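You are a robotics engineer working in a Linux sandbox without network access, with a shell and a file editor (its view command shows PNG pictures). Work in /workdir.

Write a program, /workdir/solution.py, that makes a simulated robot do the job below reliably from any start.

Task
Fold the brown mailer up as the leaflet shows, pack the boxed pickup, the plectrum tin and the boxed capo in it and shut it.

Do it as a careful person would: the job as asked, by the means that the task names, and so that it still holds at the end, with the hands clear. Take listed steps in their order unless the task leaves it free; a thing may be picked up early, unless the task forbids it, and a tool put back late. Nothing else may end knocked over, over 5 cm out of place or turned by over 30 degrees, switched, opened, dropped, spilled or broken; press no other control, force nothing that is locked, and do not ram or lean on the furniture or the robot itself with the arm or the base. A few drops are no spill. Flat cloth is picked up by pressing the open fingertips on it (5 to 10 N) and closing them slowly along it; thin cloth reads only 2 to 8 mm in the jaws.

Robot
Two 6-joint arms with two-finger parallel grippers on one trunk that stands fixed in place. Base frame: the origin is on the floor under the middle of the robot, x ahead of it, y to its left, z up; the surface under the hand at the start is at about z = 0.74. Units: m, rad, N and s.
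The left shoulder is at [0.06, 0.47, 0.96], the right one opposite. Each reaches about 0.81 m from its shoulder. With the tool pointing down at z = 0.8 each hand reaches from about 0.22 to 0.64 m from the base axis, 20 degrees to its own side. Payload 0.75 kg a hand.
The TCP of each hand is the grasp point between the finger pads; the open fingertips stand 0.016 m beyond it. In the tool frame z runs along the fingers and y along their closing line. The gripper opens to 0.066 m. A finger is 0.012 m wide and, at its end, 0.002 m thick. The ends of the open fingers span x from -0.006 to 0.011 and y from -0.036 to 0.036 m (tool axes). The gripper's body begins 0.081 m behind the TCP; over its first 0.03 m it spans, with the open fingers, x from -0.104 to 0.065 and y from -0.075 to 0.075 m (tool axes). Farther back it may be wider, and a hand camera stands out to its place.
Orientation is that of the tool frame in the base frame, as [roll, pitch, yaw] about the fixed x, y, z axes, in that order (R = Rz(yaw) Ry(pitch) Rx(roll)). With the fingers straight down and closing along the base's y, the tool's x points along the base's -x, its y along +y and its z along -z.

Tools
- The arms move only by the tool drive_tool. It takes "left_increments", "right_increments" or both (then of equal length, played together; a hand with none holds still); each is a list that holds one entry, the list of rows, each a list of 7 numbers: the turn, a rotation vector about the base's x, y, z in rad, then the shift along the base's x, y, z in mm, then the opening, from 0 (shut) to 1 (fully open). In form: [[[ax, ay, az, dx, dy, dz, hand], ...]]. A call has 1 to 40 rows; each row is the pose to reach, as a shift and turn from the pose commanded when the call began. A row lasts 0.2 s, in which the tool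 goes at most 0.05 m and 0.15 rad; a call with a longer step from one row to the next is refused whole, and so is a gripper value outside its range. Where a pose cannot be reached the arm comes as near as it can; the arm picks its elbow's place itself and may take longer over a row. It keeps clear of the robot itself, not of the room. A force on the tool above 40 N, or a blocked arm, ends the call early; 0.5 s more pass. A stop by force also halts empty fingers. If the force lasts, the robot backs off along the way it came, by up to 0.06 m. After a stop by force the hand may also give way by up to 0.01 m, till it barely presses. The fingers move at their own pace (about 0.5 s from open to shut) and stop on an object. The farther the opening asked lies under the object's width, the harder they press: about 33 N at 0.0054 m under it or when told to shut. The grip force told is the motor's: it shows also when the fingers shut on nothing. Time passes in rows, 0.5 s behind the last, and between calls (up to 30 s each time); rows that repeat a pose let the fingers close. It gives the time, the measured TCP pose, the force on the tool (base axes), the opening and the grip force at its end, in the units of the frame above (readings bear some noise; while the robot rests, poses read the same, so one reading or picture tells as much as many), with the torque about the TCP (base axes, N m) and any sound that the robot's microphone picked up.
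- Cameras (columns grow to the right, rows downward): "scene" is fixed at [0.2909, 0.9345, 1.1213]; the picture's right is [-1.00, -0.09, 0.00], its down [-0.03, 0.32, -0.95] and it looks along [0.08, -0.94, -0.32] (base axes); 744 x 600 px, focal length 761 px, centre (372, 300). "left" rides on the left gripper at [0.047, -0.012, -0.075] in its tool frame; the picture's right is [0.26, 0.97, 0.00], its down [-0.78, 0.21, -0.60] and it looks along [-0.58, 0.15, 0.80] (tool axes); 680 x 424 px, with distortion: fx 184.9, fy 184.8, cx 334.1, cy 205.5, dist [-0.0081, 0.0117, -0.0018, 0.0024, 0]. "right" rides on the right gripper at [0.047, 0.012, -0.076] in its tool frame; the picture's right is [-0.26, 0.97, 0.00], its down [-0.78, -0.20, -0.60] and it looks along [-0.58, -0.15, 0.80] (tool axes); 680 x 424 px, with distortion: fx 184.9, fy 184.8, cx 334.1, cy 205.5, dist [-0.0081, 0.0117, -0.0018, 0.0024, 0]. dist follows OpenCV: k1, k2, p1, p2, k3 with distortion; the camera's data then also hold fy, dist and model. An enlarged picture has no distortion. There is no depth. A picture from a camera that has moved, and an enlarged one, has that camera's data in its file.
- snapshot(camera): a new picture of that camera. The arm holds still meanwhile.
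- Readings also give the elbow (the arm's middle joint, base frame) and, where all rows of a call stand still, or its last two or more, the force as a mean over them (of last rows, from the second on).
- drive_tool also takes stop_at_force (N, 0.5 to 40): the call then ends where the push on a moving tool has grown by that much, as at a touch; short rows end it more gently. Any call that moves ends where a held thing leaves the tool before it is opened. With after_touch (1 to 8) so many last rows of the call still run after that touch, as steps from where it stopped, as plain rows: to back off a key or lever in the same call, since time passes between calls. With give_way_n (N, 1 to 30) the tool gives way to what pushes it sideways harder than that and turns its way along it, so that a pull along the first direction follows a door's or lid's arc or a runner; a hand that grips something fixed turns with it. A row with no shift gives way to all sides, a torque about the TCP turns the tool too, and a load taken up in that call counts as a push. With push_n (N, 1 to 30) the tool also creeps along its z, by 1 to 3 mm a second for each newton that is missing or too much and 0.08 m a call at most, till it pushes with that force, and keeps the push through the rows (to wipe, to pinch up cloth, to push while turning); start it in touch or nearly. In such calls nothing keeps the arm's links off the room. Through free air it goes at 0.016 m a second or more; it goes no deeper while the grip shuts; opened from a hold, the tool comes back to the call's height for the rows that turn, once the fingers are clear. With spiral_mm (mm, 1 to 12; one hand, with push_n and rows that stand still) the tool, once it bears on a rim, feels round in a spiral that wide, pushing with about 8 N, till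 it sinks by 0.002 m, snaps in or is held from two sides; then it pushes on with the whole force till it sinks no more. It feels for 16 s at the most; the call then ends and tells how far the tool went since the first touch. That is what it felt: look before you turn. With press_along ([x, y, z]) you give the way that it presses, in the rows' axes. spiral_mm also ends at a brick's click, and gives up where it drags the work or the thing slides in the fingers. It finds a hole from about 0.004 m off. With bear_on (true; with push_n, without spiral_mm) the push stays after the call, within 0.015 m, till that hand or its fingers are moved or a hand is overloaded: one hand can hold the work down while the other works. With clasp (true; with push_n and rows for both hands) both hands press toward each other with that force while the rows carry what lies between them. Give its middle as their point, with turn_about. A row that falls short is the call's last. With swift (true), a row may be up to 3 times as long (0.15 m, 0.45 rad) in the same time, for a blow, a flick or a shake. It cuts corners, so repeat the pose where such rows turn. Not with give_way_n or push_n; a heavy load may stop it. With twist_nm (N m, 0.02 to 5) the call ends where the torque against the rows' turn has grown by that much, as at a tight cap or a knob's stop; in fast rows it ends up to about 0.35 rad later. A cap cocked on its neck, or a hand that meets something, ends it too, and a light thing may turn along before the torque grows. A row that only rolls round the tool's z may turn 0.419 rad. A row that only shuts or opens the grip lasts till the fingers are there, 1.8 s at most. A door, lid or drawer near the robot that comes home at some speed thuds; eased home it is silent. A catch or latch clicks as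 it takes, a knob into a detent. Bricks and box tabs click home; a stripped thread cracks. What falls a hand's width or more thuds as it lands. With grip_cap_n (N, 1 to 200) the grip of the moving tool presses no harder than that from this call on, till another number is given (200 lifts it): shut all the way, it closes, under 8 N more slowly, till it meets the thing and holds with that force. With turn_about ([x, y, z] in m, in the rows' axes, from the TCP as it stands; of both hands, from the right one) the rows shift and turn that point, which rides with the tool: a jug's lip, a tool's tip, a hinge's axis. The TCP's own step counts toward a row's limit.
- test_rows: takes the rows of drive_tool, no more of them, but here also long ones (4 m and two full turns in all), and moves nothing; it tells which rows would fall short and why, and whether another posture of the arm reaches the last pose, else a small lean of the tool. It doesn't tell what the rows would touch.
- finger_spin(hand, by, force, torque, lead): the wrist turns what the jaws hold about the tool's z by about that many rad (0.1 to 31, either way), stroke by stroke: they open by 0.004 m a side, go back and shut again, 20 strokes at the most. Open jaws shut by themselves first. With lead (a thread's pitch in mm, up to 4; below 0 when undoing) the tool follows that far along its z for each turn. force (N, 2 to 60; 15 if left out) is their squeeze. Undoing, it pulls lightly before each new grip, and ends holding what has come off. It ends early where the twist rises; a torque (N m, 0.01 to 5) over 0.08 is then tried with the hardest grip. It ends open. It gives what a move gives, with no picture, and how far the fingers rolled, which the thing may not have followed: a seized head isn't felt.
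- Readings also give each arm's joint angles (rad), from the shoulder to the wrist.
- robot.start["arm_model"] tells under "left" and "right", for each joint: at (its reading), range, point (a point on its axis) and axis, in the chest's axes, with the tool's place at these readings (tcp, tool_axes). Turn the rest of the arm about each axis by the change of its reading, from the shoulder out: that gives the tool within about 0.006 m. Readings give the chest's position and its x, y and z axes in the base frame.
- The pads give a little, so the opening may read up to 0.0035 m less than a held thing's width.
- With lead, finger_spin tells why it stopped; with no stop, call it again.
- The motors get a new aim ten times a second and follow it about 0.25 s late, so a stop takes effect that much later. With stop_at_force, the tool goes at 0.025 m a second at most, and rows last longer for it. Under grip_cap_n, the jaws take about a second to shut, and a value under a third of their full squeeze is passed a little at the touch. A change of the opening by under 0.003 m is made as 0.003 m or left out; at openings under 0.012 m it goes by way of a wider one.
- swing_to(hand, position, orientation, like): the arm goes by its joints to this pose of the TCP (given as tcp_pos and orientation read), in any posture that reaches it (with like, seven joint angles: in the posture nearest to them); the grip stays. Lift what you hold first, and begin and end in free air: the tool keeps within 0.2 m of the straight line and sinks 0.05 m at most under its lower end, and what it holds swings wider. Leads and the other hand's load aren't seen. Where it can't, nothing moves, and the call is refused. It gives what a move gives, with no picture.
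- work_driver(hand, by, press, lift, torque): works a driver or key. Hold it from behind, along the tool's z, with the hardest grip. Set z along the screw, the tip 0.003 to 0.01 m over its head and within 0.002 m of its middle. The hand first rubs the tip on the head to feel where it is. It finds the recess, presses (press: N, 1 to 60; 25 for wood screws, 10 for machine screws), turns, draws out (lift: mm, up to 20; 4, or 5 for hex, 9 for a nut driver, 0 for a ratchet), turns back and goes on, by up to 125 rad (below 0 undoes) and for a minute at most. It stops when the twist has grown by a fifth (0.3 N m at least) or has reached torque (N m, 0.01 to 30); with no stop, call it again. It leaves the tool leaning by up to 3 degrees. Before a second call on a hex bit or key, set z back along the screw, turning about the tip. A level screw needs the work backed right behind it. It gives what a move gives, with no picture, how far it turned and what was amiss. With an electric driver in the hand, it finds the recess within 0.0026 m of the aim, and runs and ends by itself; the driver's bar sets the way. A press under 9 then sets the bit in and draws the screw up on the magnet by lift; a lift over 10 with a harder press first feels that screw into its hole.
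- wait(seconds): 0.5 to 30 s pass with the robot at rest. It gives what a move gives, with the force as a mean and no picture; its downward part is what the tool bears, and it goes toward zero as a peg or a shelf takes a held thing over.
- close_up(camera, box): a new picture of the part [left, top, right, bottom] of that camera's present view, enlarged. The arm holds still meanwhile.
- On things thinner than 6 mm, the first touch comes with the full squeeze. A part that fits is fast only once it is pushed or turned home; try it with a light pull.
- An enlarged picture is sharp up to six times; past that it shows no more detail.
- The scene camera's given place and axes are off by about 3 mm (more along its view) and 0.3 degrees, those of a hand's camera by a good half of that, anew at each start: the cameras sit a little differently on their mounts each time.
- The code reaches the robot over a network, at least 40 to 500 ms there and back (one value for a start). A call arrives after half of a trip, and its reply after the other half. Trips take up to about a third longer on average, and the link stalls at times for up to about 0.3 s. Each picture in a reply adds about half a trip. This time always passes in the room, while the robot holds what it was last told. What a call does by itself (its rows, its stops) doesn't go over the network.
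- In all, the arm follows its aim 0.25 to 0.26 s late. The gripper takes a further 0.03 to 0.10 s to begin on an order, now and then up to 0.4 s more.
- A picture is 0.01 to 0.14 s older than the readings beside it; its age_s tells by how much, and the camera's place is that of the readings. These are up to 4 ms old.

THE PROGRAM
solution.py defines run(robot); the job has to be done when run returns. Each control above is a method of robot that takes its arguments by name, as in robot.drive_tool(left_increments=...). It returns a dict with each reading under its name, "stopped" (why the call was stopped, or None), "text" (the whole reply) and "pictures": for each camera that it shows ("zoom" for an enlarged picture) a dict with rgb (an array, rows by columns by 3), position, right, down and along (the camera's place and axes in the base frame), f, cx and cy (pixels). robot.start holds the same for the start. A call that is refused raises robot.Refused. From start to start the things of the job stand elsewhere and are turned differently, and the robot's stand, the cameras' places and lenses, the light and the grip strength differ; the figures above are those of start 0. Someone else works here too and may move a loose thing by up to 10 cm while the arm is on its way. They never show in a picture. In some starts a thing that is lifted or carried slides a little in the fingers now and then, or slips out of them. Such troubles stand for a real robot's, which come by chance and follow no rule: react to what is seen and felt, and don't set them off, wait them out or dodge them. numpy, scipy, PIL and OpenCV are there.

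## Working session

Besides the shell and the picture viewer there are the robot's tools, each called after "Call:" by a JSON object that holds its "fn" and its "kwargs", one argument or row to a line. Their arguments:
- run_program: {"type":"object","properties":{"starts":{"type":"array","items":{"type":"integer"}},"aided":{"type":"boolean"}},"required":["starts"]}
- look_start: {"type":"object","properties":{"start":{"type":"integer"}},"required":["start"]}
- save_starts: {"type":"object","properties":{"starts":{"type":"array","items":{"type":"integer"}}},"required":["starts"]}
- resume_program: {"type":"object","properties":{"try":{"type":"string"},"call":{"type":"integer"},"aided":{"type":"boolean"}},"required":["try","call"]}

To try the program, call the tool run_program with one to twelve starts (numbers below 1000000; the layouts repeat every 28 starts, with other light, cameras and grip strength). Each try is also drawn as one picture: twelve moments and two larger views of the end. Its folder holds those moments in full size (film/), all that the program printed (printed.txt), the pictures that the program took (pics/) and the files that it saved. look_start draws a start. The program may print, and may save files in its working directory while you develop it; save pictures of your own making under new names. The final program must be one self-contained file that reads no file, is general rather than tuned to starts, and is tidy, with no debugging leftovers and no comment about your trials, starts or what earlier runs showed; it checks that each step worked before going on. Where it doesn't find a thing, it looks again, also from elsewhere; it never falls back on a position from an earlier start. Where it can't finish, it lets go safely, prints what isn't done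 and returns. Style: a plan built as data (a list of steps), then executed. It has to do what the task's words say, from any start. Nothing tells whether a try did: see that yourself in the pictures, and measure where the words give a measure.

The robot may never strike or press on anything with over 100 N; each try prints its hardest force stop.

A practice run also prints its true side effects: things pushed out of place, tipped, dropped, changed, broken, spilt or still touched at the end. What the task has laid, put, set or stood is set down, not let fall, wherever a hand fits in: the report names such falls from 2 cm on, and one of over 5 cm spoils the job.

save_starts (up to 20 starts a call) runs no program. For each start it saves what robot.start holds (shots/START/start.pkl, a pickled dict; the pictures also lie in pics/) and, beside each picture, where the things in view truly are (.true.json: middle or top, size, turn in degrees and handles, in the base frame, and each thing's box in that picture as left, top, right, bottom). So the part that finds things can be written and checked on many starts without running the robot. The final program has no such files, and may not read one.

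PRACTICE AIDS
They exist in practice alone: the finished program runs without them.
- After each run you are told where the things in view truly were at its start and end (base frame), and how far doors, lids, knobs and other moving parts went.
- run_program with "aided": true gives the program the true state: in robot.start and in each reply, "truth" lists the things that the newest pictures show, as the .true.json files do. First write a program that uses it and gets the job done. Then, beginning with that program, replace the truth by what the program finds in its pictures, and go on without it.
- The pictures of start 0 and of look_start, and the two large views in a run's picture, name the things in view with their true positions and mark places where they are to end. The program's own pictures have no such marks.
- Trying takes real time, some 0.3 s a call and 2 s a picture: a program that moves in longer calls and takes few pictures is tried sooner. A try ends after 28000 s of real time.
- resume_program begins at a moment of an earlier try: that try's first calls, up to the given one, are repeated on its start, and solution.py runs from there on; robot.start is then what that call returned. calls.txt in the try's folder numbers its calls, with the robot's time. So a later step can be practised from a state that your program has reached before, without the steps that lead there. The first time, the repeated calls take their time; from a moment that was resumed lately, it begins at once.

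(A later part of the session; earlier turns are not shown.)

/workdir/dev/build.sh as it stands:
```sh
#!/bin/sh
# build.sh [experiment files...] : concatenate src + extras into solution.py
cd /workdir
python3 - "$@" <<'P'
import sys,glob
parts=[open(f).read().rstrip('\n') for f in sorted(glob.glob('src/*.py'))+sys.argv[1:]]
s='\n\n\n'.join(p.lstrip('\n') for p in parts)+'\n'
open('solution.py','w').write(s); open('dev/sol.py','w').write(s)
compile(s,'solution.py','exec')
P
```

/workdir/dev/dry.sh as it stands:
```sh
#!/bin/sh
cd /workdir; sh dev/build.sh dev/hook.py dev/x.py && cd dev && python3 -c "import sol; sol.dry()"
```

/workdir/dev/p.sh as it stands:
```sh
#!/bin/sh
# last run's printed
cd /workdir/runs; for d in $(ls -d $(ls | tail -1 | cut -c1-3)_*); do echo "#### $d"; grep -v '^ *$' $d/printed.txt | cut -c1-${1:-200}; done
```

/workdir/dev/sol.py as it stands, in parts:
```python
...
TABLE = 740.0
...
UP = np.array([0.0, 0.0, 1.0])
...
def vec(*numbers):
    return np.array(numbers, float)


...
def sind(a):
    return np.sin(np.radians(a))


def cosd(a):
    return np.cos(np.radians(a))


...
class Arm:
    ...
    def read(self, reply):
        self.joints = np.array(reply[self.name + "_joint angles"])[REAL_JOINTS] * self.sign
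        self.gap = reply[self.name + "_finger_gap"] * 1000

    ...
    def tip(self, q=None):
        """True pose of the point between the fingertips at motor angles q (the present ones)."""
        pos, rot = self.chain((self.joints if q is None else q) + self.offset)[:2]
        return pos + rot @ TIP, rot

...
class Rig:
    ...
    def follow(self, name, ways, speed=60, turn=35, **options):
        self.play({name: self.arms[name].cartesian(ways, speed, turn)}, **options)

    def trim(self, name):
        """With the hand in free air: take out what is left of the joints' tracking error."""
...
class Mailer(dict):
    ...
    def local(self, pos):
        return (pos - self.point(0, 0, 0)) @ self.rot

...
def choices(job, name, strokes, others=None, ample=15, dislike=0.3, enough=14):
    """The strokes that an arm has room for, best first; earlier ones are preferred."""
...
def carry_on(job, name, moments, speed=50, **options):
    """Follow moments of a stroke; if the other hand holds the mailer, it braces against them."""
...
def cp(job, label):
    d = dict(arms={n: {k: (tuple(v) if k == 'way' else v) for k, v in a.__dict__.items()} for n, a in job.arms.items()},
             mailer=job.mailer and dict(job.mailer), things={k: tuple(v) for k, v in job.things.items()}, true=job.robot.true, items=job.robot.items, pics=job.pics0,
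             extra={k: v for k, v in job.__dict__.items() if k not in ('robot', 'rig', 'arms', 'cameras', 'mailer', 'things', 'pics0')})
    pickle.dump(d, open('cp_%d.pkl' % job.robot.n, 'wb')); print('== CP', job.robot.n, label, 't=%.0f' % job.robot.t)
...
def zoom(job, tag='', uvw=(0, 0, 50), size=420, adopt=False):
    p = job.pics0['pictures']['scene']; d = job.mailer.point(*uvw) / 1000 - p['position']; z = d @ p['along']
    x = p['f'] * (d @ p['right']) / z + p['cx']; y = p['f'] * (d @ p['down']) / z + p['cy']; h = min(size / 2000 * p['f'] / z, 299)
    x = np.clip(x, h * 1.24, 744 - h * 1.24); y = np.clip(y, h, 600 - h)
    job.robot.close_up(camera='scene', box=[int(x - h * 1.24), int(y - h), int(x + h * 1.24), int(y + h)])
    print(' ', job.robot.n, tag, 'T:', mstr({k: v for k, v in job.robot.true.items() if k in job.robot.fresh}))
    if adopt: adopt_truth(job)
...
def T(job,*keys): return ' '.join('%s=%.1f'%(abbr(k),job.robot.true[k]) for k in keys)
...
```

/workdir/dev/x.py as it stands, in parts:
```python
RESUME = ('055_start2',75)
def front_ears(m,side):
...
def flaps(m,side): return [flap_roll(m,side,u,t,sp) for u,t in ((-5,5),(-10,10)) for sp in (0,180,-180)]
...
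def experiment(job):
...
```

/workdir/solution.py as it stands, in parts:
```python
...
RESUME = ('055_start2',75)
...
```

Call:
{"fn": "run_program", "kwargs": {
  "starts": [2],
  "aided": true
}}

```text
start 2: the program ran to its end; ended at 10 s after 3 calls; force stops 0; side effects: none; picture: runs/062_start2/film.png
truly, at the start (base frame, m): brown mailer middle [0.307, 0.152, 0.741], turned -79.0 degrees; boxed pickup middle [0.437, -0.263, 0.758], turned -101.0 degrees; brown mailer inside top [0.311, 0.153, 0.743], turned -79.0 degrees; plectrum tin middle [0.358, -0.243, 0.756], turned -110.0 degrees; boxed capo middle [0.282, -0.224, 0.756], turned -99.0 degrees; brown mailer back wall middle [0.402, 0.17, 0.741], turned to -0.0 degrees (shut 90.0, open 0.0); brown mailer right outer wall middle [0.331, 0.021, 0.741], turned to 0.0 degrees (shut 90.0, open 0.0); brown mailer right back ear middle [0.423, 0.049, 0.741], turned to 0.0 degrees (shut 90.0, open 0.0); brown mailer right wall top middle [0.338, -0.018, 0.741], turned to 0.0 degrees (shut 90.0, open 0.0); brown mailer front wall middle [0.212, 0.135, 0.741], turned to 0.0 degrees (shut 90.0, open 0.0); brown mailer right front ear middle [0.235, 0.014, 0.741], turned to -0.0 degrees (shut 90.0, open 0.0); brown mailer right inner wall middle [0.345, -0.055, 0.741], turned to 0.0 degrees (shut 90.0, open 0.0); brown mailer lid middle [0.496, 0.188, 0.741], turned to -0.0 degrees (shut 90.0, open 0.0); brown mailer right lid wing middle [0.517, 0.076, 0.741], turned to 0.0 degrees (shut 90.0, open 0.0); brown mailer left outer wall middle [0.282, 0.284, 0.741], turned to 0.0 degrees (shut 90.0, open 0.0); brown mailer left back ear middle [0.378, 0.29, 0.741], turned to 0.0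 degrees (shut 90.0, open 0.0)
truly, at the end (base frame, m): brown mailer middle [0.307, 0.152, 0.741], turned -79.0 degrees; boxed pickup middle [0.437, -0.263, 0.758], turned -101.0 degrees; brown mailer inside top [0.311, 0.153, 0.743], turned -79.0 degrees; plectrum tin middle [0.358, -0.243, 0.756], turned -110.0 degrees; boxed capo middle [0.282, -0.224, 0.756], turned -99.0 degrees; brown mailer back wall middle [0.402, 0.17, 0.741], turned to -0.0 degrees (shut 90.0, open 0.0); brown mailer right outer wall middle [0.331, 0.021, 0.741], turned to 0.0 degrees (shut 90.0, open 0.0); brown mailer right back ear middle [0.423, 0.049, 0.741], turned to 0.0 degrees (shut 90.0, open 0.0); order board middle [0.362, -0.244, 0.744], turned -104.0 degrees; brown mailer right inner wall middle [0.345, -0.055, 0.741], turned to 0.0 degrees (shut 90.0, open 0.0); brown mailer right wall top middle [0.338, -0.018, 0.741], turned to 0.0 degrees (shut 90.0, open 0.0); brown mailer front wall middle [0.212, 0.135, 0.741], turned to 0.0 degrees (shut 90.0, open 0.0); brown mailer right front ear middle [0.235, 0.014, 0.741], turned to -0.0 degrees (shut 90.0, open 0.0); brown mailer lid middle [0.496, 0.188, 0.741], turned to -0.0 degrees (shut 90.0, open 0.0); brown mailer right lid wing middle [0.517, 0.076, 0.741], turned to 0.0 degrees (shut 90.0, open 0.0); brown mailer left outer wall middle [0.282, 0.284, 0.741], turned to 0.0 degrees (shut 90.0, open 0.0)
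truly, parts that move: brown mailer back wall turns from 90 (shut) to 0 (open) degrees: -0 at the start, -0 to -0 on the way, -0 at the end; brown mailer right outer wall turns from 90 (shut) to 0 (open) degrees: 0 at the start, 0 to 0 on the way, 0 at the end; brown mailer right back ear turns from 90 (shut) to 0 (open) degrees: 0 at the start, 0 to 0 on the way, 0 at the end; brown mailer right wall top turns from 90 (shut) to 0 (open) degrees: 0 at the start, 0 to 0 on the way, 0 at the end; brown mailer front wall turns from 90 (shut) to 0 (open) degrees: 0 at the start, 0 to 0 on the way, 0 at the end; brown mailer right front ear turns from 90 (shut) to 0 (open) degrees: -0 at the start, -0 to -0 on the way, -0 at the end; brown mailer right inner wall turns from 90 (shut) to 0 (open) degrees: 0 at the start, 0 to 0 on the way, 0 at the end; brown mailer lid turns from 90 (shut) to 0 (open) degrees: -0 at the start, -0 to -0 on the way, -0 at the end
Traceback (most recent call last):
  File "solution.py", line 1282, in run
    try: experiment(job)
         ~~~~~~~~~~^^^^^
  File "solution.py", line 1407, in experiment
    carry_on(job,'right',st[3:10])
    ~~~~~~~~^^^^^^^^^^^^^^^^^^^^^^
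  File "solution.py", line 939, in carry_on
    job.rig.play(stations, **options)
    ~~~~~~~~~~~~^^^^^^^^^^^^^^^^^^^^^
  File "solution.py", line 268, in play
    raise Failed(f"the {name} arm did not get where it was sent")
<run_path>.Failed: the right arm did not get where it was sent
```

Call:
{"fn": "resume_program", "kwargs": {
  "try": "055_start2",
  "call": 75,
  "aided": true
}}

```text
start 2: the program ran to its end; ended at 640 s after 105 calls; force stops 0; side effects: wj order board was pushed out of place; wj box front is still touched; picture: runs/063_start2/film.png
truly, at the start (base frame, m): brown mailer middle [0.307, 0.152, 0.741], turned -79.0 degrees; boxed pickup middle [0.437, -0.263, 0.758], turned -101.0 degrees; brown mailer inside top [0.311, 0.153, 0.743], turned -79.0 degrees; plectrum tin middle [0.358, -0.243, 0.756], turned -110.0 degrees; boxed capo middle [0.282, -0.224, 0.756], turned -99.0 degrees; brown mailer back wall middle [0.402, 0.17, 0.741], turned to -0.0 degrees (shut 90.0, open 0.0); brown mailer right outer wall middle [0.331, 0.021, 0.741], turned to 0.0 degrees (shut 90.0, open 0.0); brown mailer right back ear middle [0.423, 0.049, 0.741], turned to 0.0 degrees (shut 90.0, open 0.0); brown mailer right wall top middle [0.338, -0.018, 0.741], turned to 0.0 degrees (shut 90.0, open 0.0); brown mailer front wall middle [0.212, 0.135, 0.741], turned to 0.0 degrees (shut 90.0, open 0.0); brown mailer right front ear middle [0.235, 0.014, 0.741], turned to -0.0 degrees (shut 90.0, open 0.0); brown mailer right inner wall middle [0.345, -0.055, 0.741], turned to 0.0 degrees (shut 90.0, open 0.0); brown mailer lid middle [0.496, 0.188, 0.741], turned to -0.0 degrees (shut 90.0, open 0.0); brown mailer right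 lid wing middle [0.517, 0.076, 0.741], turned to 0.0 degrees (shut 90.0, open 0.0); brown mailer left outer wall middle [0.282, 0.284, 0.741], turned to 0.0 degrees (shut 90.0, open 0.0); brown mailer left back ear middle [0.378, 0.29, 0.741], turned to 0.0 degrees (shut 90.0, open 0.0)
truly, at the end (base frame, m): brown mailer middle [0.394, 0.093, 0.742], turned -89.0 degrees; boxed pickup middle [0.606, -0.309, 0.754], turned -102.0 degrees; plectrum tin middle [0.456, -0.271, 0.756], turned -110.0 degrees; boxed capo middle [0.382, -0.253, 0.756], turned -99.0 degrees; brown mailer front wall middle [0.331, 0.092, 0.777], turned to 87.9 degrees (shut 90.0, open 0.0); brown mailer left front ear middle [0.356, 0.189, 0.777], turned to 86.3 degrees (shut 90.0, open 0.0); brown mailer left back ear middle [0.43, 0.195, 0.779], turned to 77.6 degrees (shut 90.0, open 0.0); brown mailer left outer wall middle [0.39, 0.227, 0.742], turned to 0.2 degrees (shut 90.0, open 0.0); brown mailer back wall middle [0.46, 0.095, 0.777], turned to 83.0 degrees (shut 90.0, open 0.0); brown mailer right front ear middle [0.361, -0.003, 0.777], turned to 89.5 degrees (shut 90.0, open 0.0); brown mailer left wall top middle [0.389, 0.266, 0.742], turned to 0.8 degrees (shut 90.0, open 0.0); brown mailer lid middle [0.469, 0.095, 0.872], turned to 1.9 degrees (shut 90.0, open 0.0); brown mailer right inner wall middle [0.397, -0.019, 0.819], turned to 61.8 degrees (shut 90.0, open 0.0); brown mailer left lid wing middle [0.467, 0.209, 0.872], turned to 0.0 degrees (shut 90.0, open 0.0); brown mailer right back ear middle [0.435, -0.005, 0.779], turned to 81.2 degrees (shut 90.0, open 0.0); brown mailer right outer wall middle [0.397, -0.028, 0.769], turned to 50.4 degrees (shut 90.0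, open 0.0)
truly, parts that move: brown mailer back wall turns from 90 (shut) to 0 (open) degrees: -0 at the start, -0 to 155.9 on the way, 83 at the end; brown mailer right outer wall turns from 90 (shut) to 0 (open) degrees: 0 at the start, 0 to 90.4 on the way, 50.4 at the end; brown mailer right back ear turns from 90 (shut) to 0 (open) degrees: 0 at the start, -57.8 to 133.4 on the way, 81.2 at the end; brown mailer right wall top turns from 90 (shut) to 0 (open) degrees: 0 at the start, -0.3 to 76.5 on the way, 42.6 at the end; brown mailer front wall turns from 90 (shut) to 0 (open) degrees: 0 at the start, 0 to 89.4 on the way, 87.9 at the end; brown mailer right front ear turns from 90 (shut) to 0 (open) degrees: -0 at the start, -0 to 157.5 on the way, 89.5 at the end; brown mailer right inner wall turns from 90 (shut) to 0 (open) degrees: 0 at the start, -0.3 to 110.9 on the way, 61.8 at the end; brown mailer lid turns from 90 (shut) to 0 (open) degrees: -0 at the start, -0.1 to 16.2 on the way, 1.9 at the end
] lean 56 az -85 close -175 cam [ 0.  -0.6 -0.8] q345 [ 1.3  0.9 -2. ]
  120 ear T: x=392 y=98
== CP 120 ear t=424
 H right 3 at [-45.  -0.   5.] lean 30 az -92 close -2 cam [0.  0.9 0.5] q345 [0.4 0.7 2.3]
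  left 6 at [-82. 128.   4.] lean 12 az 149 close 90 cam [-1.  -0.  -0.2] q345 [ 0.1  0.4 -1. ]
  129 ear T: x=391 y=93 back=83 RBE=79 LBE=78 LFE=20
  left 1 at [-106.  109.   19.] lean 48 az 117 close 90 cam [-0.9 -0.2 -0.2] q345 [-2.6  0.8  1.9]
  133 raised T: x=391 y=93 back=83 RBE=79 front=62 LBE=78 LFE=36
 H right 11 at [-78. -30.  36.] lean 35 az -132 close 180 cam [ 0.2 -0.9 -0.4] q345 [-0.6  0.4  0. ]
  141 held T: x=397 y=90 back=83 RBE=79 front=87 lid=2 LBE=78 LFE=21
== CP 141 front held t=483
  left 11 at [-65. 141.  41.] lean 12 az 90 close -180 cam [ 0.  -1.   0.2] q345 [-0.4  0.6 -1.8]
  147 ear T: x=397 y=89 back=83 RBE=79 front=88 LBE=78 LFE=86
 H left 6 at [-62.  30.  40.] lean 35 az 90 close 180 cam [-0.  -0.8  0.6] q345 [-1.1  0.6 -1.3]
  153 swapped T: x=395 y=89 back=83 RBE=79 front=88 lid=2 LBE=78 LFE=86
== CP 153 front ear t=545
  right 15 at [ -80. -137.   41.] lean 12 az -135 close 135 cam [-0.7 -0.7 -0.2] q345 [-0.1  0.7  0.3]
  159 ear T: x=395 y=89 back=83 RBE=79 front=88 RFE=94 LBE=78 LFE=86
== CP 159 front ear t=590
  right 6 at [  -5. -226.   18.] lean 44 az -95 close 95 cam [-1.  -0.  -0.1] q345 [ 1.5  0.7 -0.9]
== CP 167 under t=605
  170 over T: x=393 y=94 back=82 RO=88 RBE=89 RT=76 front=89 RFE=94 RI=43 LBE=78 LFE=86
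  172 squeezed T: x=394 y=94 yaw=2 back=82 RO=90 RBE=90 RT=69 front=89 RFE=90 RI=111 LBE=78 LFE=86
  179 done T: x=394 y=93 RO=52 RBE=82 RT=43 front=88 RFE=90 RI=65 lid=2 LBE=78 LFE=86
== CP 180 flap t=640
Traceback (most recent call last):
  File "solution.py", line 1282, in run
    try: experiment(job)
         ~~~~~~~~~~^^^^^
  File "solution.py", line 1433, in experiment
    hold_wall(job,'right',flaps(job.mailer,'left')); do_flap(job,'left'); release(job,'right'); job.park('right'); zoom(job,'box'); cp(job,'box')
    ~~~~~~~~~^^^^^^^^^^^^^^^^^^^^^^^^^^^^^^^^^^^^^^
  File "solution.py", line 1391, in hold_wall
    c=best_hold(job,name,[wall_top(job.mailer,name,v*s,sl,8) for v in (30,50,65) for sl in (25,35,45,15)],tasks)
  File "solution.py", line 1368, in best_hold
    c = _hold(job, *a); print(' H', desc(job, c)); return c
  File "solution.py", line 980, in best_hold
    raise Failed(f"no room for the {name} hand to hold the mailer")
<run_path>.Failed: no room for the right hand to hold the mailer
```

```bash
cd /workdir; sh dev/p.sh | head -24; ls runs/063_start2/pics
```

```text
#### 063_start2
  left 15 at [-3. 15. 27.] lean 15 az 90 close -0 cam [ 0.   1.  -0.3] q345 [-0.3  0.8  1. ]
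  81 contact T: x=371 y=97 back=147 RBE=-22 lid=8 RW=2 LBE=-24
  84 deep T: x=371 y=97 back=148 RBE=-27 lid=4 LBE=-28
  86 held T: x=370 y=98 back=156 RBE=-58 lid=4 LBE=-58
  93 free T: x=392 y=100
== CP 93 back wall t=276
 H right 7 at [-25. -20.   5.] lean 30 az -118 close 152 cam [-0.4 -0.8 -0.5] q345 [ 0.   0.5 -0. ]
  left 7 at [ 94. 127.  19.] lean 56 az 85 close -5 cam [ 0.   0.6 -0.8] q345 [ 1.9 -1.2 -0.8]
  109 ear T: x=391 y=99
== CP 109 ear t=353
 H left 5 at [-25.  20.   5.] lean 30 az 106 close 16 cam [-0.2  0.8 -0.5] q345 [-1.1  0.3  1.5]
  right 5 at [  99. -123.   14.] lean 56 az -85 close -175 cam [ 0.  -0.6 -0.8] q345 [ 1.3  0.9 -2. ]
  120 ear T: x=392 y=98
== CP 120 ear t=424
 H right 3 at [-45.  -0.   5.] lean 30 az -92 close -2 cam [0.  0.9 0.5] q345 [0.4 0.7 2.3]
  left 6 at [-82. 128.   4.] lean 12 az 149 close 90 cam [-1.  -0.  -0.2] q345 [ 0.1  0.4 -1. ]
  129 ear T: x=391 y=93 back=83 RBE=79 LBE=78 LFE=20
  left 1 at [-106.  109.   19.] lean 48 az 117 close 90 cam [-0.9 -0.2 -0.2] q345 [-2.6  0.8  1.9]
  133 raised T: x=391 y=93 back=83 RBE=79 front=62 LBE=78 LFE=36
 H right 11 at [-78. -30.  36.] lean 35 az -132 close 180 cam [ 0.2 -0.9 -0.4] q345 [-0.6  0.4  0. ]
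  141 held T: x=397 y=90 back=83 RBE=79 front=87 lid=2 LBE=78 LFE=21
== CP 141 front held t=483
  left 11 at [-65. 141.  41.] lean 12 az 90 close -180 cam [ 0.  -1.   0.2] q345 [-0.4  0.6 -1.8]
111_zoom.json
111_zoom.png
114_zoom.json
114_zoom.png
117_zoom.json
117_zoom.png
125_zoom.json
125_zoom.png
145_zoom.json
145_zoom.png
158_zoom.json
158_zoom.png
168_zoom.json
168_zoom.png
173_zoom.json
173_zoom.png
182_zoom.json
182_zoom.png
189_zoom.json
189_zoom.png
195_zoom.json
195_zoom.png
203_zoom.json
203_zoom.png
214_zoom.json
214_zoom.png
217_zoom.json
217_zoom.png
224_zoom.json
224_zoom.png
```

```bash
cd /workdir; cat dev/mont.py; cd runs/063_start2/pics; python3 ../../../dev/mont.py /tmp/m.png 3 620 0.7 111_zoom.png 117_zoom.png 125_zoom.png 214_zoom.png 217_zoom.png 224_zoom.png
```

```text
import cv2,sys,numpy as np,glob
# mont.py out cols width gain files...
out,cols,w,gain=sys.argv[1],int(sys.argv[2]),int(sys.argv[3]),float(sys.argv[4])
ims=[]
for f in sys.argv[5:]:
    im=cv2.imread(f); im=(255*(im/255.)**(1/gain)).astype(np.uint8)
    im=cv2.resize(im,(w,int(im.shape[0]*w/im.shape[1])),interpolation=cv2.INTER_AREA)
    cv2.putText(im,f.split('/')[-1][:-4],(4,16),0,.55,(0,255,255),2); ims.append(im)
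H=max(i.shape[0] for i in ims); ims=[np.pad(i,((0,H-i.shape[0]),(0,0),(0,0))) for i in ims]
while len(ims)%cols: ims.append(ims[0]*0)
cv2.imwrite(out,np.vstack([np.hstack(ims[i:i+cols]) for i in range(0,len(ims),cols)]))
```

View /tmp/m.png

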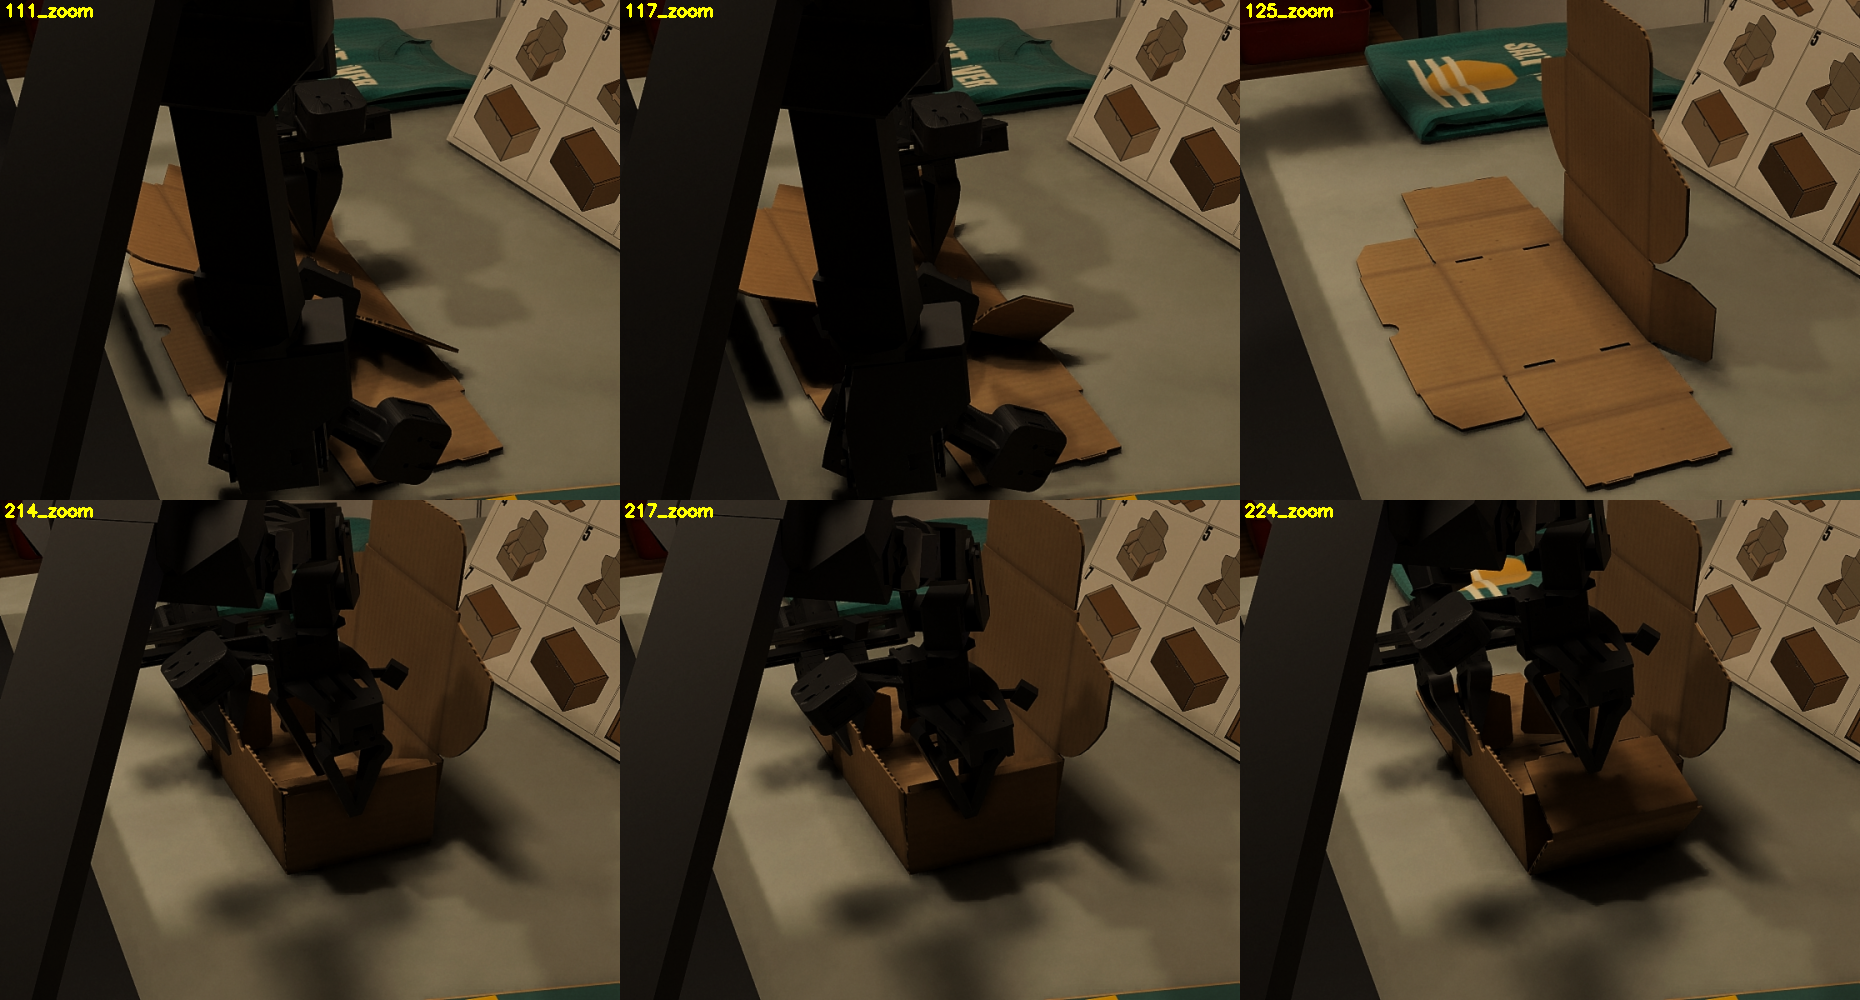

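```bash
cd /workdir
grep -v '^ *$' runs/061_start2/printed.txt | cut -c1-180; sed -n '/^RESUME/,$p' runs/061_start2/solution.py; tail -14 runs/063_start2/calls.txt | cut -c1-200
```

```text
cap 10 [-17.1  94.6  40.2] gap 8.3 89.9 72.2 108.0 tab v 91.9 w 2.3
cap 4 [-17.7  95.2  39.7] gap 8.3 89.9 72.2 108.0 tab v 91.9 w 2.3
open [-18.5  96.2  39.6] gap 22.3 89.9 69.5 109.1 tab v 90.0 w 2.7
down [-20.6  95.4  13. ] gap 22.3 89.9 69.5 109.1 tab v 90.0 w 2.7
squeeze [-20.8  94.6  12.8] gap 9.0 89.9 73.2 106.9 tab v 91.7 w 2.2
cap 4 [-20.8  94.6  12.8] gap 9.0 89.9 73.7 106.5 tab v 91.8 w 2.1
open [-20.8  97.3  11.5] gap 22.0 89.8 75.0 104.3 tab v 90.7 w 2.0
  SOUND 223 ['heard: click, click'] {'heard': 'click, click'}
press 4 [-22.4  95.6  74.1] gap 0.0 90.3 80.4 99.0 tab v 90.6 w 1.3
press 8 [-22.4  95.4  74.2] gap 0.0 90.3 80.4 99.0 tab v 90.6 w 1.3
press 14 [-22.1  95.8  74.2] gap 0.0 90.2 80.4 99.0 tab v 90.6 w 1.3
up [-21.6  96.4  86.6] gap 0.0 89.7 80.4 99.0 tab v 90.6 w 1.4
== CP 230 pressed t=694
free [-21.7  94.5  88.3] gap 0.0 89.7 80.4 99.0 tab v 90.6 w 1.4
x=404 y=100 back=75 RO=39 RBE=75 RT=28 front=89 RFE=86 RI=53 LO=90 LBE=-7 LT=80 LFE=90 LI=99
RESUME = ('058_start2',206)
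def front_ears(m,side):
    s=SIDES[side]
    return [ear_in(m,'front',side,135,(az,az),lean,40,10) for lean in (12,25) for az in (90,135,180,45)]
def flaps(m,side): return [flap_roll(m,side,u,t) for u,t in ((-5,5),(-5,12),(-15,5),(-15,12))]
def hold_wall(job,name,*tasks):
    s=SIDES[name]
    c=best_hold(job,name,[wall_top(job.mailer,name,v*s,sl,8) for v in (30,50,65) for sl in (25,35,45,15)],tasks)
    get_ready(job,c); carry_on(job,name,c.stroke[1:3],40)
    release(job,OTHER[name]); job.park(OTHER[name]); carry_on(job,name,c.stroke[3:])
def shift(job,name,d,force):
    w=job.arms[name].way; job.rig.follow(name,[w._replace(pos=w.pos+d,force=force)],40)
def do_flap(job,side):
    h=OTHER[side]
    c=best_choice(job,side,flaps(job.mailer,side)); get_ready(job,c); carry_on(job,side,c.stroke[1:2])
    shift(job,h,0*UP,0*UP); shift(job,h,52*UP,0*UP); zoom(job,'lifted')
    job.rig.follow(side,[c.stroke[2].way]); zoom(job,'under')
    shift(job,h,-52*UP,0*UP); shift(job,h,0*UP,-8*UP); zoom(job,'lowered'); cp(job,'under')
    watch(job,side,c.stroke[3:15],40,'scene',2); carry_on(job,side,c.stroke[15:]); zoom(job,'done'); job.park(side)
def experiment(job):
    side='left'; a=job.arms[side]
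    def st(w,tag,**o):
        job.rig.follow(side,[w],25,rest=3,**o); job.robot.snapshot(camera=side); t=job.robot.true; o,tp,i=t['left outer'],t['left top'],t['left inner']
        print(tag,job.mailer.local(a.tip()[0]),'gap %.1f'%a.gap,'%.1f %.1f %.1f'%(o,tp,i),'tab v %.1f w %.1f'%(98.2+71.2*cosd(o)+6.9*cosd(o+tp)+72.3*cosd(o+tp+i),1.3+71.2*sind(o)+6.9*sind(o+tp)+72.3*sind(o+tp+i)))
    w=a.way._replace(force=np.zeros(3),pos=a.tip()[0])
    st(w,'cap 10',grip_cap_n=10); st(w,'cap 4',grip_cap_n=4); st(w._replace(gap=22.),'open',grip_cap_n=200)
    w=w._replace(pos=w.pos-27*UP); st(w._replace(gap=22.),'down'); st(w,'squeeze'); p=a.tip()[0]; st(w,'cap 4',grip_cap_n=4); st(w._replace(gap=22.),'open',grip_cap_n=200)
    w=w._replace(pos=vec(p[0],p[1],TABLE+88)); job.rig.follow(side,[w._replace(gap=22.),w]); job.rig.trim(side)
    for f in (4,8,14): st(w._replace(pos=vec(p[0],p[1],TABLE+74),force=-f*UP),'press %d'%f)
    st(w,'up'); cp(job,'pressed'); adopt_truth(job)
    release(job,'right'); st(w,'free'); print(mstr(job.robot.true))
167 604.6 s drive_tool
168 613.3 s drive_tool
169 615.7 s drive_tool
170 615.8 s close_up
171 618.9 s drive_tool
172 619.0 s close_up
173 620.4 s drive_tool
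174 624.0 s drive_tool
175 628.0 s drive_tool
176 629.0 s drive_tool
177 631.4 s drive_tool
178 634.2 s drive_tool
179 634.3 s close_up
180 640.2 s drive_tool
```

```bash
cd /workdir; cp dev/x.py dev/x_full.py; python3 - <<'E'
s=open('dev/x.py').read()
head=s[:s.index('def do_flap')].replace("('055_start2',75)","('063_start2',167)")
body='''def experiment(job):
    side='right'; a=job.arms[side]
    def rep(tag):
        job.robot.snapshot(camera=side); t=job.robot.true; o,tp,i=t[side+' outer'],t[side+' top'],t[side+' inner']
        print(tag,job.mailer.local(a.tip()[0]),'gap %.1f'%a.gap,'%.1f %.1f %.1f'%(o,tp,i),'tab v %.1f w %.1f'%(98.2+71.2*cosd(o)+6.9*cosd(o+tp)+72.3*cosd(o+tp+i),1.3+71.2*sind(o)+6.9*sind(o+tp)+72.3*sind(o+tp+i)),T(job,'back','front',side+' back ear',side+' front ear','x','y','yaw'))
    def st(w,tag,**o):
        job.rig.follow(side,[w],25,rest=3,**o); rep(tag)
    c=min([c for s in flaps(job.mailer,side) for c in choices(job,side,[s],enough=99)],key=lambda c:np.abs(c.stroke[2].way.rot-a.way.rot).sum()*100+np.linalg.norm(c.stroke[2].way.pos-a.way.pos)-c.score)
    carry_on(job,side,c.stroke[3:13],40); rep('over')
    for i in (13,14,15,16): carry_on(job,side,c.stroke[i:i+1],25,rest=2); rep(str(i))
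    cp(job,'squeezed')
    carry_on(job,side,c.stroke[17:18]); rep('open')
    low=c.stroke[19].way
    st(low._replace(gap=26.),'down'); st(low,'squeeze'); p=a.tip()[0]; cp(job,'low')
    w=low._replace(pos=p,gap=26.); st(w,'open')
    w=w._replace(pos=vec(p[0],p[1],TABLE+88)); st(w,'up'); w=w._replace(gap=0.); st(w,'shut'); job.rig.trim(side)
    for f in (4,9,16): st(w._replace(pos=vec(p[0],p[1],TABLE+74),force=-f*UP),'press %d'%f)
    st(w,'up'); zoom(job)
'''
open('dev/x.py','w').write(head+body)
E
sh dev/dry.sh | grep -v via | cut -c1-170 | tail -4
```

```text
press 9 [ -5.  -94.7  74. ] gap 0.0 3.4 6.8 6.6 tab v 245.3 w 27.6 back=82.1 front=89.4 RBE=79.3 RFE=94.5 x=392.0 y=95.0 yaw=1.0
press 16 [ -5.  -94.7  74. ] gap 0.0 3.4 6.8 6.6 tab v 245.3 w 27.6 back=82.1 front=89.4 RBE=79.3 RFE=94.5 x=392.0 y=95.0 yaw=1.0
up [ -5.  -94.7  88. ] gap 0.0 3.4 6.8 6.6 tab v 245.3 w 27.6 back=82.1 front=89.4 RBE=79.3 RFE=94.5 x=392.0 y=95.0 yaw=1.0
cpu 0 s, robot 100 s
```

Call:
{"fn": "resume_program", "kwargs": {
  "try": "063_start2",
  "call": 167,
  "aided": true
}}

```text
start 2: the program ran to its end; ended at 648 s after 33 calls; force stops 0; side effects: wj order board was pushed out of place; wj box front is still touched; picture: runs/064_start2/film.png
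truly, at the start (base frame, m): brown mailer middle [0.307, 0.152, 0.741], turned -79.0 degrees; boxed pickup middle [0.437, -0.263, 0.758], turned -101.0 degrees; brown mailer inside top [0.311, 0.153, 0.743], turned -79.0 degrees; plectrum tin middle [0.358, -0.243, 0.756], turned -110.0 degrees; boxed capo middle [0.282, -0.224, 0.756], turned -99.0 degrees; brown mailer back wall middle [0.402, 0.17, 0.741], turned to -0.0 degrees (shut 90.0, open 0.0); brown mailer right outer wall middle [0.331, 0.021, 0.741], turned to 0.0 degrees (shut 90.0, open 0.0); brown mailer right back ear middle [0.423, 0.049, 0.741], turned to 0.0 degrees (shut 90.0, open 0.0); brown mailer right wall top middle [0.338, -0.018, 0.741], turned to 0.0 degrees (shut 90.0, open 0.0); brown mailer front wall middle [0.212, 0.135, 0.741], turned to 0.0 degrees (shut 90.0, open 0.0); brown mailer right front ear middle [0.235, 0.014, 0.741], turned to -0.0 degrees (shut 90.0, open 0.0); brown mailer right inner wall middle [0.345, -0.055, 0.741], turned to 0.0 degrees (shut 90.0, open 0.0); brown mailer lid middle [0.496, 0.188, 0.741], turned to -0.0 degrees (shut 90.0, open 0.0); brown mailer right lid wing middle [0.517, 0.076, 0.741], turned to 0.0 degrees (shut 90.0, open 0.0); brown mailer left outer wall middle [0.282, 0.284, 0.741], turned to 0.0 degrees (shut 90.0, open 0.0); brown mailer left back ear middle [0.378, 0.29, 0.741], turned to 0.0 degrees (shut 90.0, open 0.0)
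truly, at the end (base frame, m): brown mailer middle [0.394, 0.093, 0.741], turned -89.0 degrees; boxed pickup middle [0.606, -0.309, 0.754], turned -102.0 degrees; brown mailer inside top [0.398, 0.094, 0.743], turned -89.0 degrees; plectrum tin middle [0.456, -0.271, 0.756], turned -110.0 degrees; boxed capo middle [0.382, -0.253, 0.756], turned -99.0 degrees; brown mailer right inner wall middle [0.397, -0.021, 0.816], turned to 64.0 degrees (shut 90.0, open 0.0); brown mailer front wall middle [0.331, 0.092, 0.777], turned to 88.1 degrees (shut 90.0, open 0.0); brown mailer left front ear middle [0.357, 0.189, 0.777], turned to 86.3 degrees (shut 90.0, open 0.0); brown mailer right front ear middle [0.362, -0.003, 0.777], turned to 89.5 degrees (shut 90.0, open 0.0); brown mailer right wall top middle [0.398, -0.053, 0.797], turned to 42.5 degrees (shut 90.0, open 0.0); brown mailer right outer wall middle [0.397, -0.029, 0.768], turned to 47.6 degrees (shut 90.0, open 0.0); brown mailer right back ear middle [0.434, -0.004, 0.778], turned to 81.7 degrees (shut 90.0, open 0.0); brown mailer right lid wing middle [0.469, -0.018, 0.872], turned to 0.5 degrees (shut 90.0, open 0.0); brown mailer left back ear middle [0.429, 0.195, 0.778], turned to 77.6 degrees (shut 90.0, open 0.0); brown mailer left outer wall middle [0.391, 0.227, 0.742], turned to 0.2 degrees (shut 90.0, open 0.0); brown mailer lid middle [0.466, 0.095, 0.872], turned to 1.9 degrees (shut 90.0, open 0.0)
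truly, parts that move: brown mailer back wall turns from 90 (shut) to 0 (open) degrees: -0 at the start, -0 to 155.9 on the way, 84.1 at the end; brown mailer right outer wall turns from 90 (shut) to 0 (open) degrees: 0 at the start, 0 to 90.4 on the way, 47.6 at the end; brown mailer right back ear turns from 90 (shut) to 0 (open) degrees: 0 at the start, -57.8 to 133.4 on the way, 81.7 at the end; brown mailer right wall top turns from 90 (shut) to 0 (open) degrees: 0 at the start, -0.3 to 78.5 on the way, 42.5 at the end; brown mailer front wall turns from 90 (shut) to 0 (open) degrees: 0 at the start, 0 to 89.4 on the way, 88.1 at the end; brown mailer right front ear turns from 90 (shut) to 0 (open) degrees: -0 at the start, -0 to 157.5 on the way, 89.5 at the end; brown mailer right inner wall turns from 90 (shut) to 0 (open) degrees: 0 at the start, -0.3 to 111 on the way, 64 at the end; brown mailer lid turns from 90 (shut) to 0 (open) degrees: -0 at the start, -0 to 16.2 on the way, 1.9 at the end
over [-10.3 -83.7  53.5] gap 65.9 87.7 78.5 40.6 tab v 29.8 w 41.5 back=81.9 front=89.0 RBE=89.1 RFE=94.5 x=393.0 y=94.0 yaw=1.0
13 [ -7.8 -85.   41.9] gap 44.6 88.3 76.5 64.7 tab v 46.7 w 19.3 back=82.1 front=88.8 RBE=89.2 RFE=93.9 x=393.0 y=94.0 yaw=1.0
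14 [ -7.5 -85.   40. ] gap 30.2 88.6 76.0 75.4 tab v 57.1 w 11.7 back=82.3 front=88.8 RBE=89.3 RFE=92.3 x=393.0 y=94.0 yaw=1.0
15 [ -4.6 -93.   40.4] gap 8.6 89.9 72.4 107.7 tab v 91.8 w 2.3 back=83.2 front=87.9 RBE=89.6 RFE=89.6 x=394.0 y=94.0 yaw=2.0
16 [ -5.  -93.3  40.4] gap 8.6 89.9 72.2 107.9 tab v 91.8 w 2.3 back=83.2 front=88.0 RBE=89.6 RFE=89.6 x=394.0 y=94.0 yaw=2.0
== CP 178 squeezed t=622
open [ -5.2 -93.5  44.9] gap 26.3 88.9 61.9 98.6 tab v 68.1 w 8.2 back=83.2 front=87.9 RBE=89.3 RFE=89.5 x=394.0 y=94.0 yaw=2.0
down [ -6.6 -92.2  17.3] gap 26.3 89.3 68.0 102.0 tab v 79.3 w 4.1 back=83.3 front=87.9 RBE=89.4 RFE=89.5 x=394.0 y=94.0 yaw=2.0
squeeze [ -8.4 -93.5  13.6] gap 8.3 90.0 69.1 111.0 tab v 91.9 w 2.7 back=83.2 front=87.9 RBE=89.6 RFE=89.6 x=394.0 y=94.0 yaw=1.0
== CP 184 low t=629
open [-10.9 -91.9  13.4] gap 26.3 89.3 66.9 102.9 tab v 79.1 w 4.3 back=83.2 front=87.9 RBE=89.5 RFE=89.5 x=394.0 y=94.0 yaw=1.0
up [-12.4 -90.4  86.3] gap 26.3 55.6 43.3 64.7 tab v 68.0 w 87.3 back=83.2 front=88.0 RBE=82.7 RFE=89.5 x=394.0 y=94.0 yaw=1.0
shut [-12.2 -90.   88. ] gap 0.0 50.8 42.5 64.0 tab v 76.1 w 91.3 back=83.2 front=88.0 RBE=81.5 RFE=89.5 x=394.0 y=94.0 yaw=1.0
press 4 [ -8.1 -96.2  74.5] gap 0.0 48.5 46.0 70.8 tab v 74.9 w 79.9 back=83.3 front=88.0 RBE=81.6 RFE=89.5 x=394.0 y=94.0 yaw=1.0
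press 9 [ -8.2 -94.3  74.5] gap 0.0 49.2 45.9 71.0 tab v 73.9 w 79.4 back=83.5 front=87.9 RBE=83.5 RFE=89.5 x=394.0 y=94.0 yaw=1.0
press 16 [ -8.3 -94.8  74.5] gap 0.0 48.8 45.9 71.5 tab v 74.3 w 79.0 back=84.1 front=87.9 RBE=83.3 RFE=89.5 x=394.0 y=94.0 yaw=1.0
up [ -7.5 -94.9  88.7] gap 0.0 47.6 42.5 64.0 tab v 81.2 w 92.4 back=84.1 front=88.1 RBE=81.7 RFE=89.5 x=394.0 y=93.0 yaw=1.0
  200  T: x=394 y=93 RO=48 RBE=82 RT=42 front=88 RFE=90 RI=64 lid=2 LBE=78 LFE=86
```

```bash
cd /workdir; for r in 058 059 060; do echo "## $r"; sed -n '/^def experiment/,$p' runs/${r}_start2/solution.py | cut -c1-220 | grep -v "job.robot.snapshot"; grep -v '^ *$' runs/${r}_start2/printed.txt | cut -c1-130 | tail -13; done
```

```text
## 058
def experiment(job):
    side='left'; a=job.arms[side]
    c=min(choices(job,side,flaps(job.mailer,side),enough=99),key=lambda c:np.linalg.norm(c.stroke[11].way.pos-a.way.pos)+np.abs(c.stroke[11].way.rot-a.way.rot).sum()*50)
    carry_on(job,side,c.stroke[12:14],25)
    w=c.stroke[14].way; M=lambda w:[Moment(w,c.stroke[14].mailer)]
    watch(job,side,M(w._replace(pos=w.pos+3*UP,force=4*UP)),25,'left')
    watch(job,side,M(w._replace(pos=w.pos+4*UP,force=6*UP)),25,'left'); print(job.rig.reply.keys())
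    p=a.tip()[0]; print(job.mailer.local(p)); cp(job,'squeezed')
    w=w._replace(pos=p,gap=30.); watch(job,side,M(w),25,'left')
    w=w._replace(pos=vec(p[0],p[1],TABLE+90)); carry_on(job,side,M(w)+M(w._replace(gap=0.))); job.rig.trim(side)
    for f in (0,5,10,15,20):
        watch(job,side,M(w._replace(gap=0.,pos=vec(p[0],p[1],TABLE+74),force=-f*UP)),25,'left')
    print(job.rig.reply['text'][:600])
    watch(job,side,M(w._replace(gap=0.)),25,'left')
left_finger_gap: 0.0
left_finger_force: 25.7
left_joint angles: [0.747, 0.353, 0.0, 1.909, -0.145, 0.716, 0.883]
left_elbow: [0.1771, 0.3619, 1.221]
right_tcp_pos: [0.3417, 0.0567, 0.7925]
right_orientation: [-3.14, -0.614, 1.536]
right_contact_force: [-0.4, -1.8, 13.1]
right_torque: [0.13, -0.22, 0.05]
right_finger_gap: 0.0018
right_finger_force: 33.0
right_joint angles: [0.977, 0.78, 0.0, 1.415, 0.684, 0.508, 2.049]
right_elbow: [0.
    err [ 0.4 -0.2 -1.4] gap 0  222 0 T: x=404 y=100 RO=39 RBE=75 RT=32 front=88 RFE=87 RI=60 LO=90 LBE=-7 LT=70 LFE=90 LI=109
## 059
def experiment(job):
    side='left'; a=job.arms[side]; adopt_truth(job)
    release(job,'left',30,60); job.park('left'); release(job,'right'); job.mailer=job.mailer.but({'front':80}); job.park('right')
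    look(job,'left',job.mailer.point(0,91,3),150,-90,32,size=55); cp(job,'look')
212 x=417 y=96 yaw=2 back=63 RO=38 RBE=75 RT=29 front=51 RFE=83 RI=54 LO=54 LBE=-8 LT=44 LFE=85 LI=57
28.83509232082251
== CP 212 look t=685
## 060
def experiment(job):
    side='left'; a=job.arms[side]
    def st(w,tag):
        print(tag,job.mailer.local(a.tip()[0]),'gap %.1f'%a.gap,'%.1f %.1f %.1f'%(o,tp,i),'tab v %.1f w %.1f'%(98.2+71.2*cosd(o)+6.9*cosd(o+tp)+72.3*cosd(o+tp+i),1.3+71.2*sind(o)+6.9*sind(o+tp)+72.3*sind(o+tp+i)))
    st(a.way,'as is')
    w=a.way._replace(force=np.zeros(3)); st(w,'no force'); st(w._replace(gap=22.),'open')
    w=w._replace(pos=w.pos-27*UP+job.mailer.rot@vec(10,0,0)); st(w._replace(gap=22.),'down'); st(w,'squeeze'); st(w._replace(force=-6*UP),'push'); st(w._replace(gap=22.),'open'); st(w,'squeeze'); st(w._replace(force=6*UP
as is [-17.1  94.3  41. ] gap 8.3 89.9 72.0 108.1 tab v 91.8 w 2.3
no force [-17.3  94.6  40.6] gap 8.3 89.9 72.0 108.1 tab v 91.8 w 2.3
open [-16.6  97.   40.6] gap 22.3 89.9 69.4 109.3 tab v 90.1 w 2.7
down [-7.2 98.1 14.9] gap 22.3 89.9 69.4 109.2 tab v 90.0 w 2.7
squeeze [-8.  94.8 14.8] gap 8.3 89.9 73.9 106.3 tab v 91.8 w 2.1
push [-8.4 95.  13.9] gap 8.3 89.9 73.9 106.3 tab v 91.8 w 2.1
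open [-6.7 98.2 12.1] gap 22.3 89.7 77.2 102.1 tab v 90.6 w 1.8
squeeze [-6.9 95.4 11.9] gap 9.0 89.8 78.2 102.1 tab v 91.8 w 1.6
pull [-6.  95.8 12.1] gap 9.0 89.8 78.1 102.1 tab v 91.7 w 1.6
open [-5.8 96.7 12. ] gap 22.0 89.7 78.1 101.2 tab v 90.6 w 1.7
```

```bash
cd /workdir; python3 - <<'E'
s=open('dev/x.py').read().replace("('063_start2',167)","('064_start2',178)")
head=s[:s.index('    c=min([c')]
body='''    w=a.way._replace(force=np.zeros(3),pos=a.tip()[0])
    st(w,'cap 8',grip_cap_n=8); print(job.rig.reply[side+'_finger_force'])
    for f,d in ((6,0),(10,2),(14,4),(18,6),(22,8)): st(w._replace(pos=w.pos-d*UP,force=-f*UP),'push %d'%f); print(job.rig.reply[side+'_finger_force'],job.rig.reply[side+'_contact_force'])
    w=w._replace(pos=a.tip()[0]); st(w,'ease'); st(w._replace(gap=16.),'open',grip_cap_n=200); cp(job,'open')
    p=w.pos
    w=w._replace(pos=vec(p[0],p[1],TABLE+88)); st(w._replace(gap=16.),'up'); st(w,'shut'); job.rig.trim(side)
    for f in (4,9,16): st(w._replace(pos=vec(p[0],p[1],TABLE+74),force=-f*UP),'press %d'%f)
    st(w,'up'); zoom(job)
'''
open('dev/x.py','w').write(head+body)
E
sh dev/build.sh dev/hook.py dev/x.py; grep -v '^ *$' runs/057_start2/printed.txt | cut -c1-150 | tail -12
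```

```text
    err [-2.3  4.4 -0.5] gap 45  203 0 T: x=404 y=99 RO=39 RBE=75 RT=32 front=89 RFE=87 RI=60 LO=89 LBE=-8 LT=98 LFE=90 LI=47
    err [-2.2  0.6  1.3] gap 30  205 1 T: x=404 y=99 RO=39 RBE=75 RT=32 front=89 RFE=87 RI=60 LO=89 LBE=-8 LT=99 LFE=90 LI=58
    err [-3.3 -5.   0.6] gap 18  207 2 T: x=404 y=100 RO=39 RBE=75 RT=32 front=89 RFE=87 RI=60 LO=89 LBE=-8 LT=93 LFE=90 LI=71
  208  T: x=404 y=100 RO=39 RBE=75 RT=32 front=89 RFE=87 RI=60 LO=89 LBE=-8 LT=92 LFE=90 LI=72
    err [-4.1 -2.5 -2.5] gap 15  210 0 T: x=403 y=100 RO=39 RBE=75 RT=32 front=88 RFE=87 RI=60 LO=89 LBE=-8 LT=79 LFE=90 LI=91
    err [-4.5  1.  -5. ] gap 8  212 0 T: x=403 y=101 RO=39 RBE=75 RT=32 front=88 RFE=86 RI=60 LO=90 LBE=-8 LT=72 LFE=90 LI=108
    err [-4.2  0.6  2. ] gap 8  214 0 T: x=403 y=101 RO=39 RBE=75 RT=32 front=88 RFE=86 RI=60 LO=90 LBE=-8 LT=72 LFE=90 LI=108
    err [-2.1 -0.4  7.3] gap 8  216 0 T: x=404 y=100 RO=39 RBE=75 RT=32 front=88 RFE=86 RI=60 LO=90 LBE=-8 LT=73 LFE=90 LI=107
  217  T: x=404 y=100 RO=39 RBE=75 RT=32 front=88 RFE=86 RI=60 LO=90 LBE=-8 LT=73 LFE=90 LI=107
    err [-2.   2.9 -1.5] gap 30  219 0 T: x=404 y=100 RO=39 RBE=75 RT=32 front=88 RFE=86 RI=60 LO=90 LBE=-7 LT=70 LFE=90 LI=109
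    err [-1.1  3.3 -2.8] gap 30  221 1 T: x=404 y=100 RO=39 RBE=75 RT=32 front=88 RFE=86 RI=60 LO=90 LBE=-7 LT=70 LFE=90 LI=109
  222  T: x=404 y=100 RO=39 RBE=75 RT=32 front=88 RFE=86 RI=60 LO=90 LBE=-7 LT=70 LFE=90 LI=109
```

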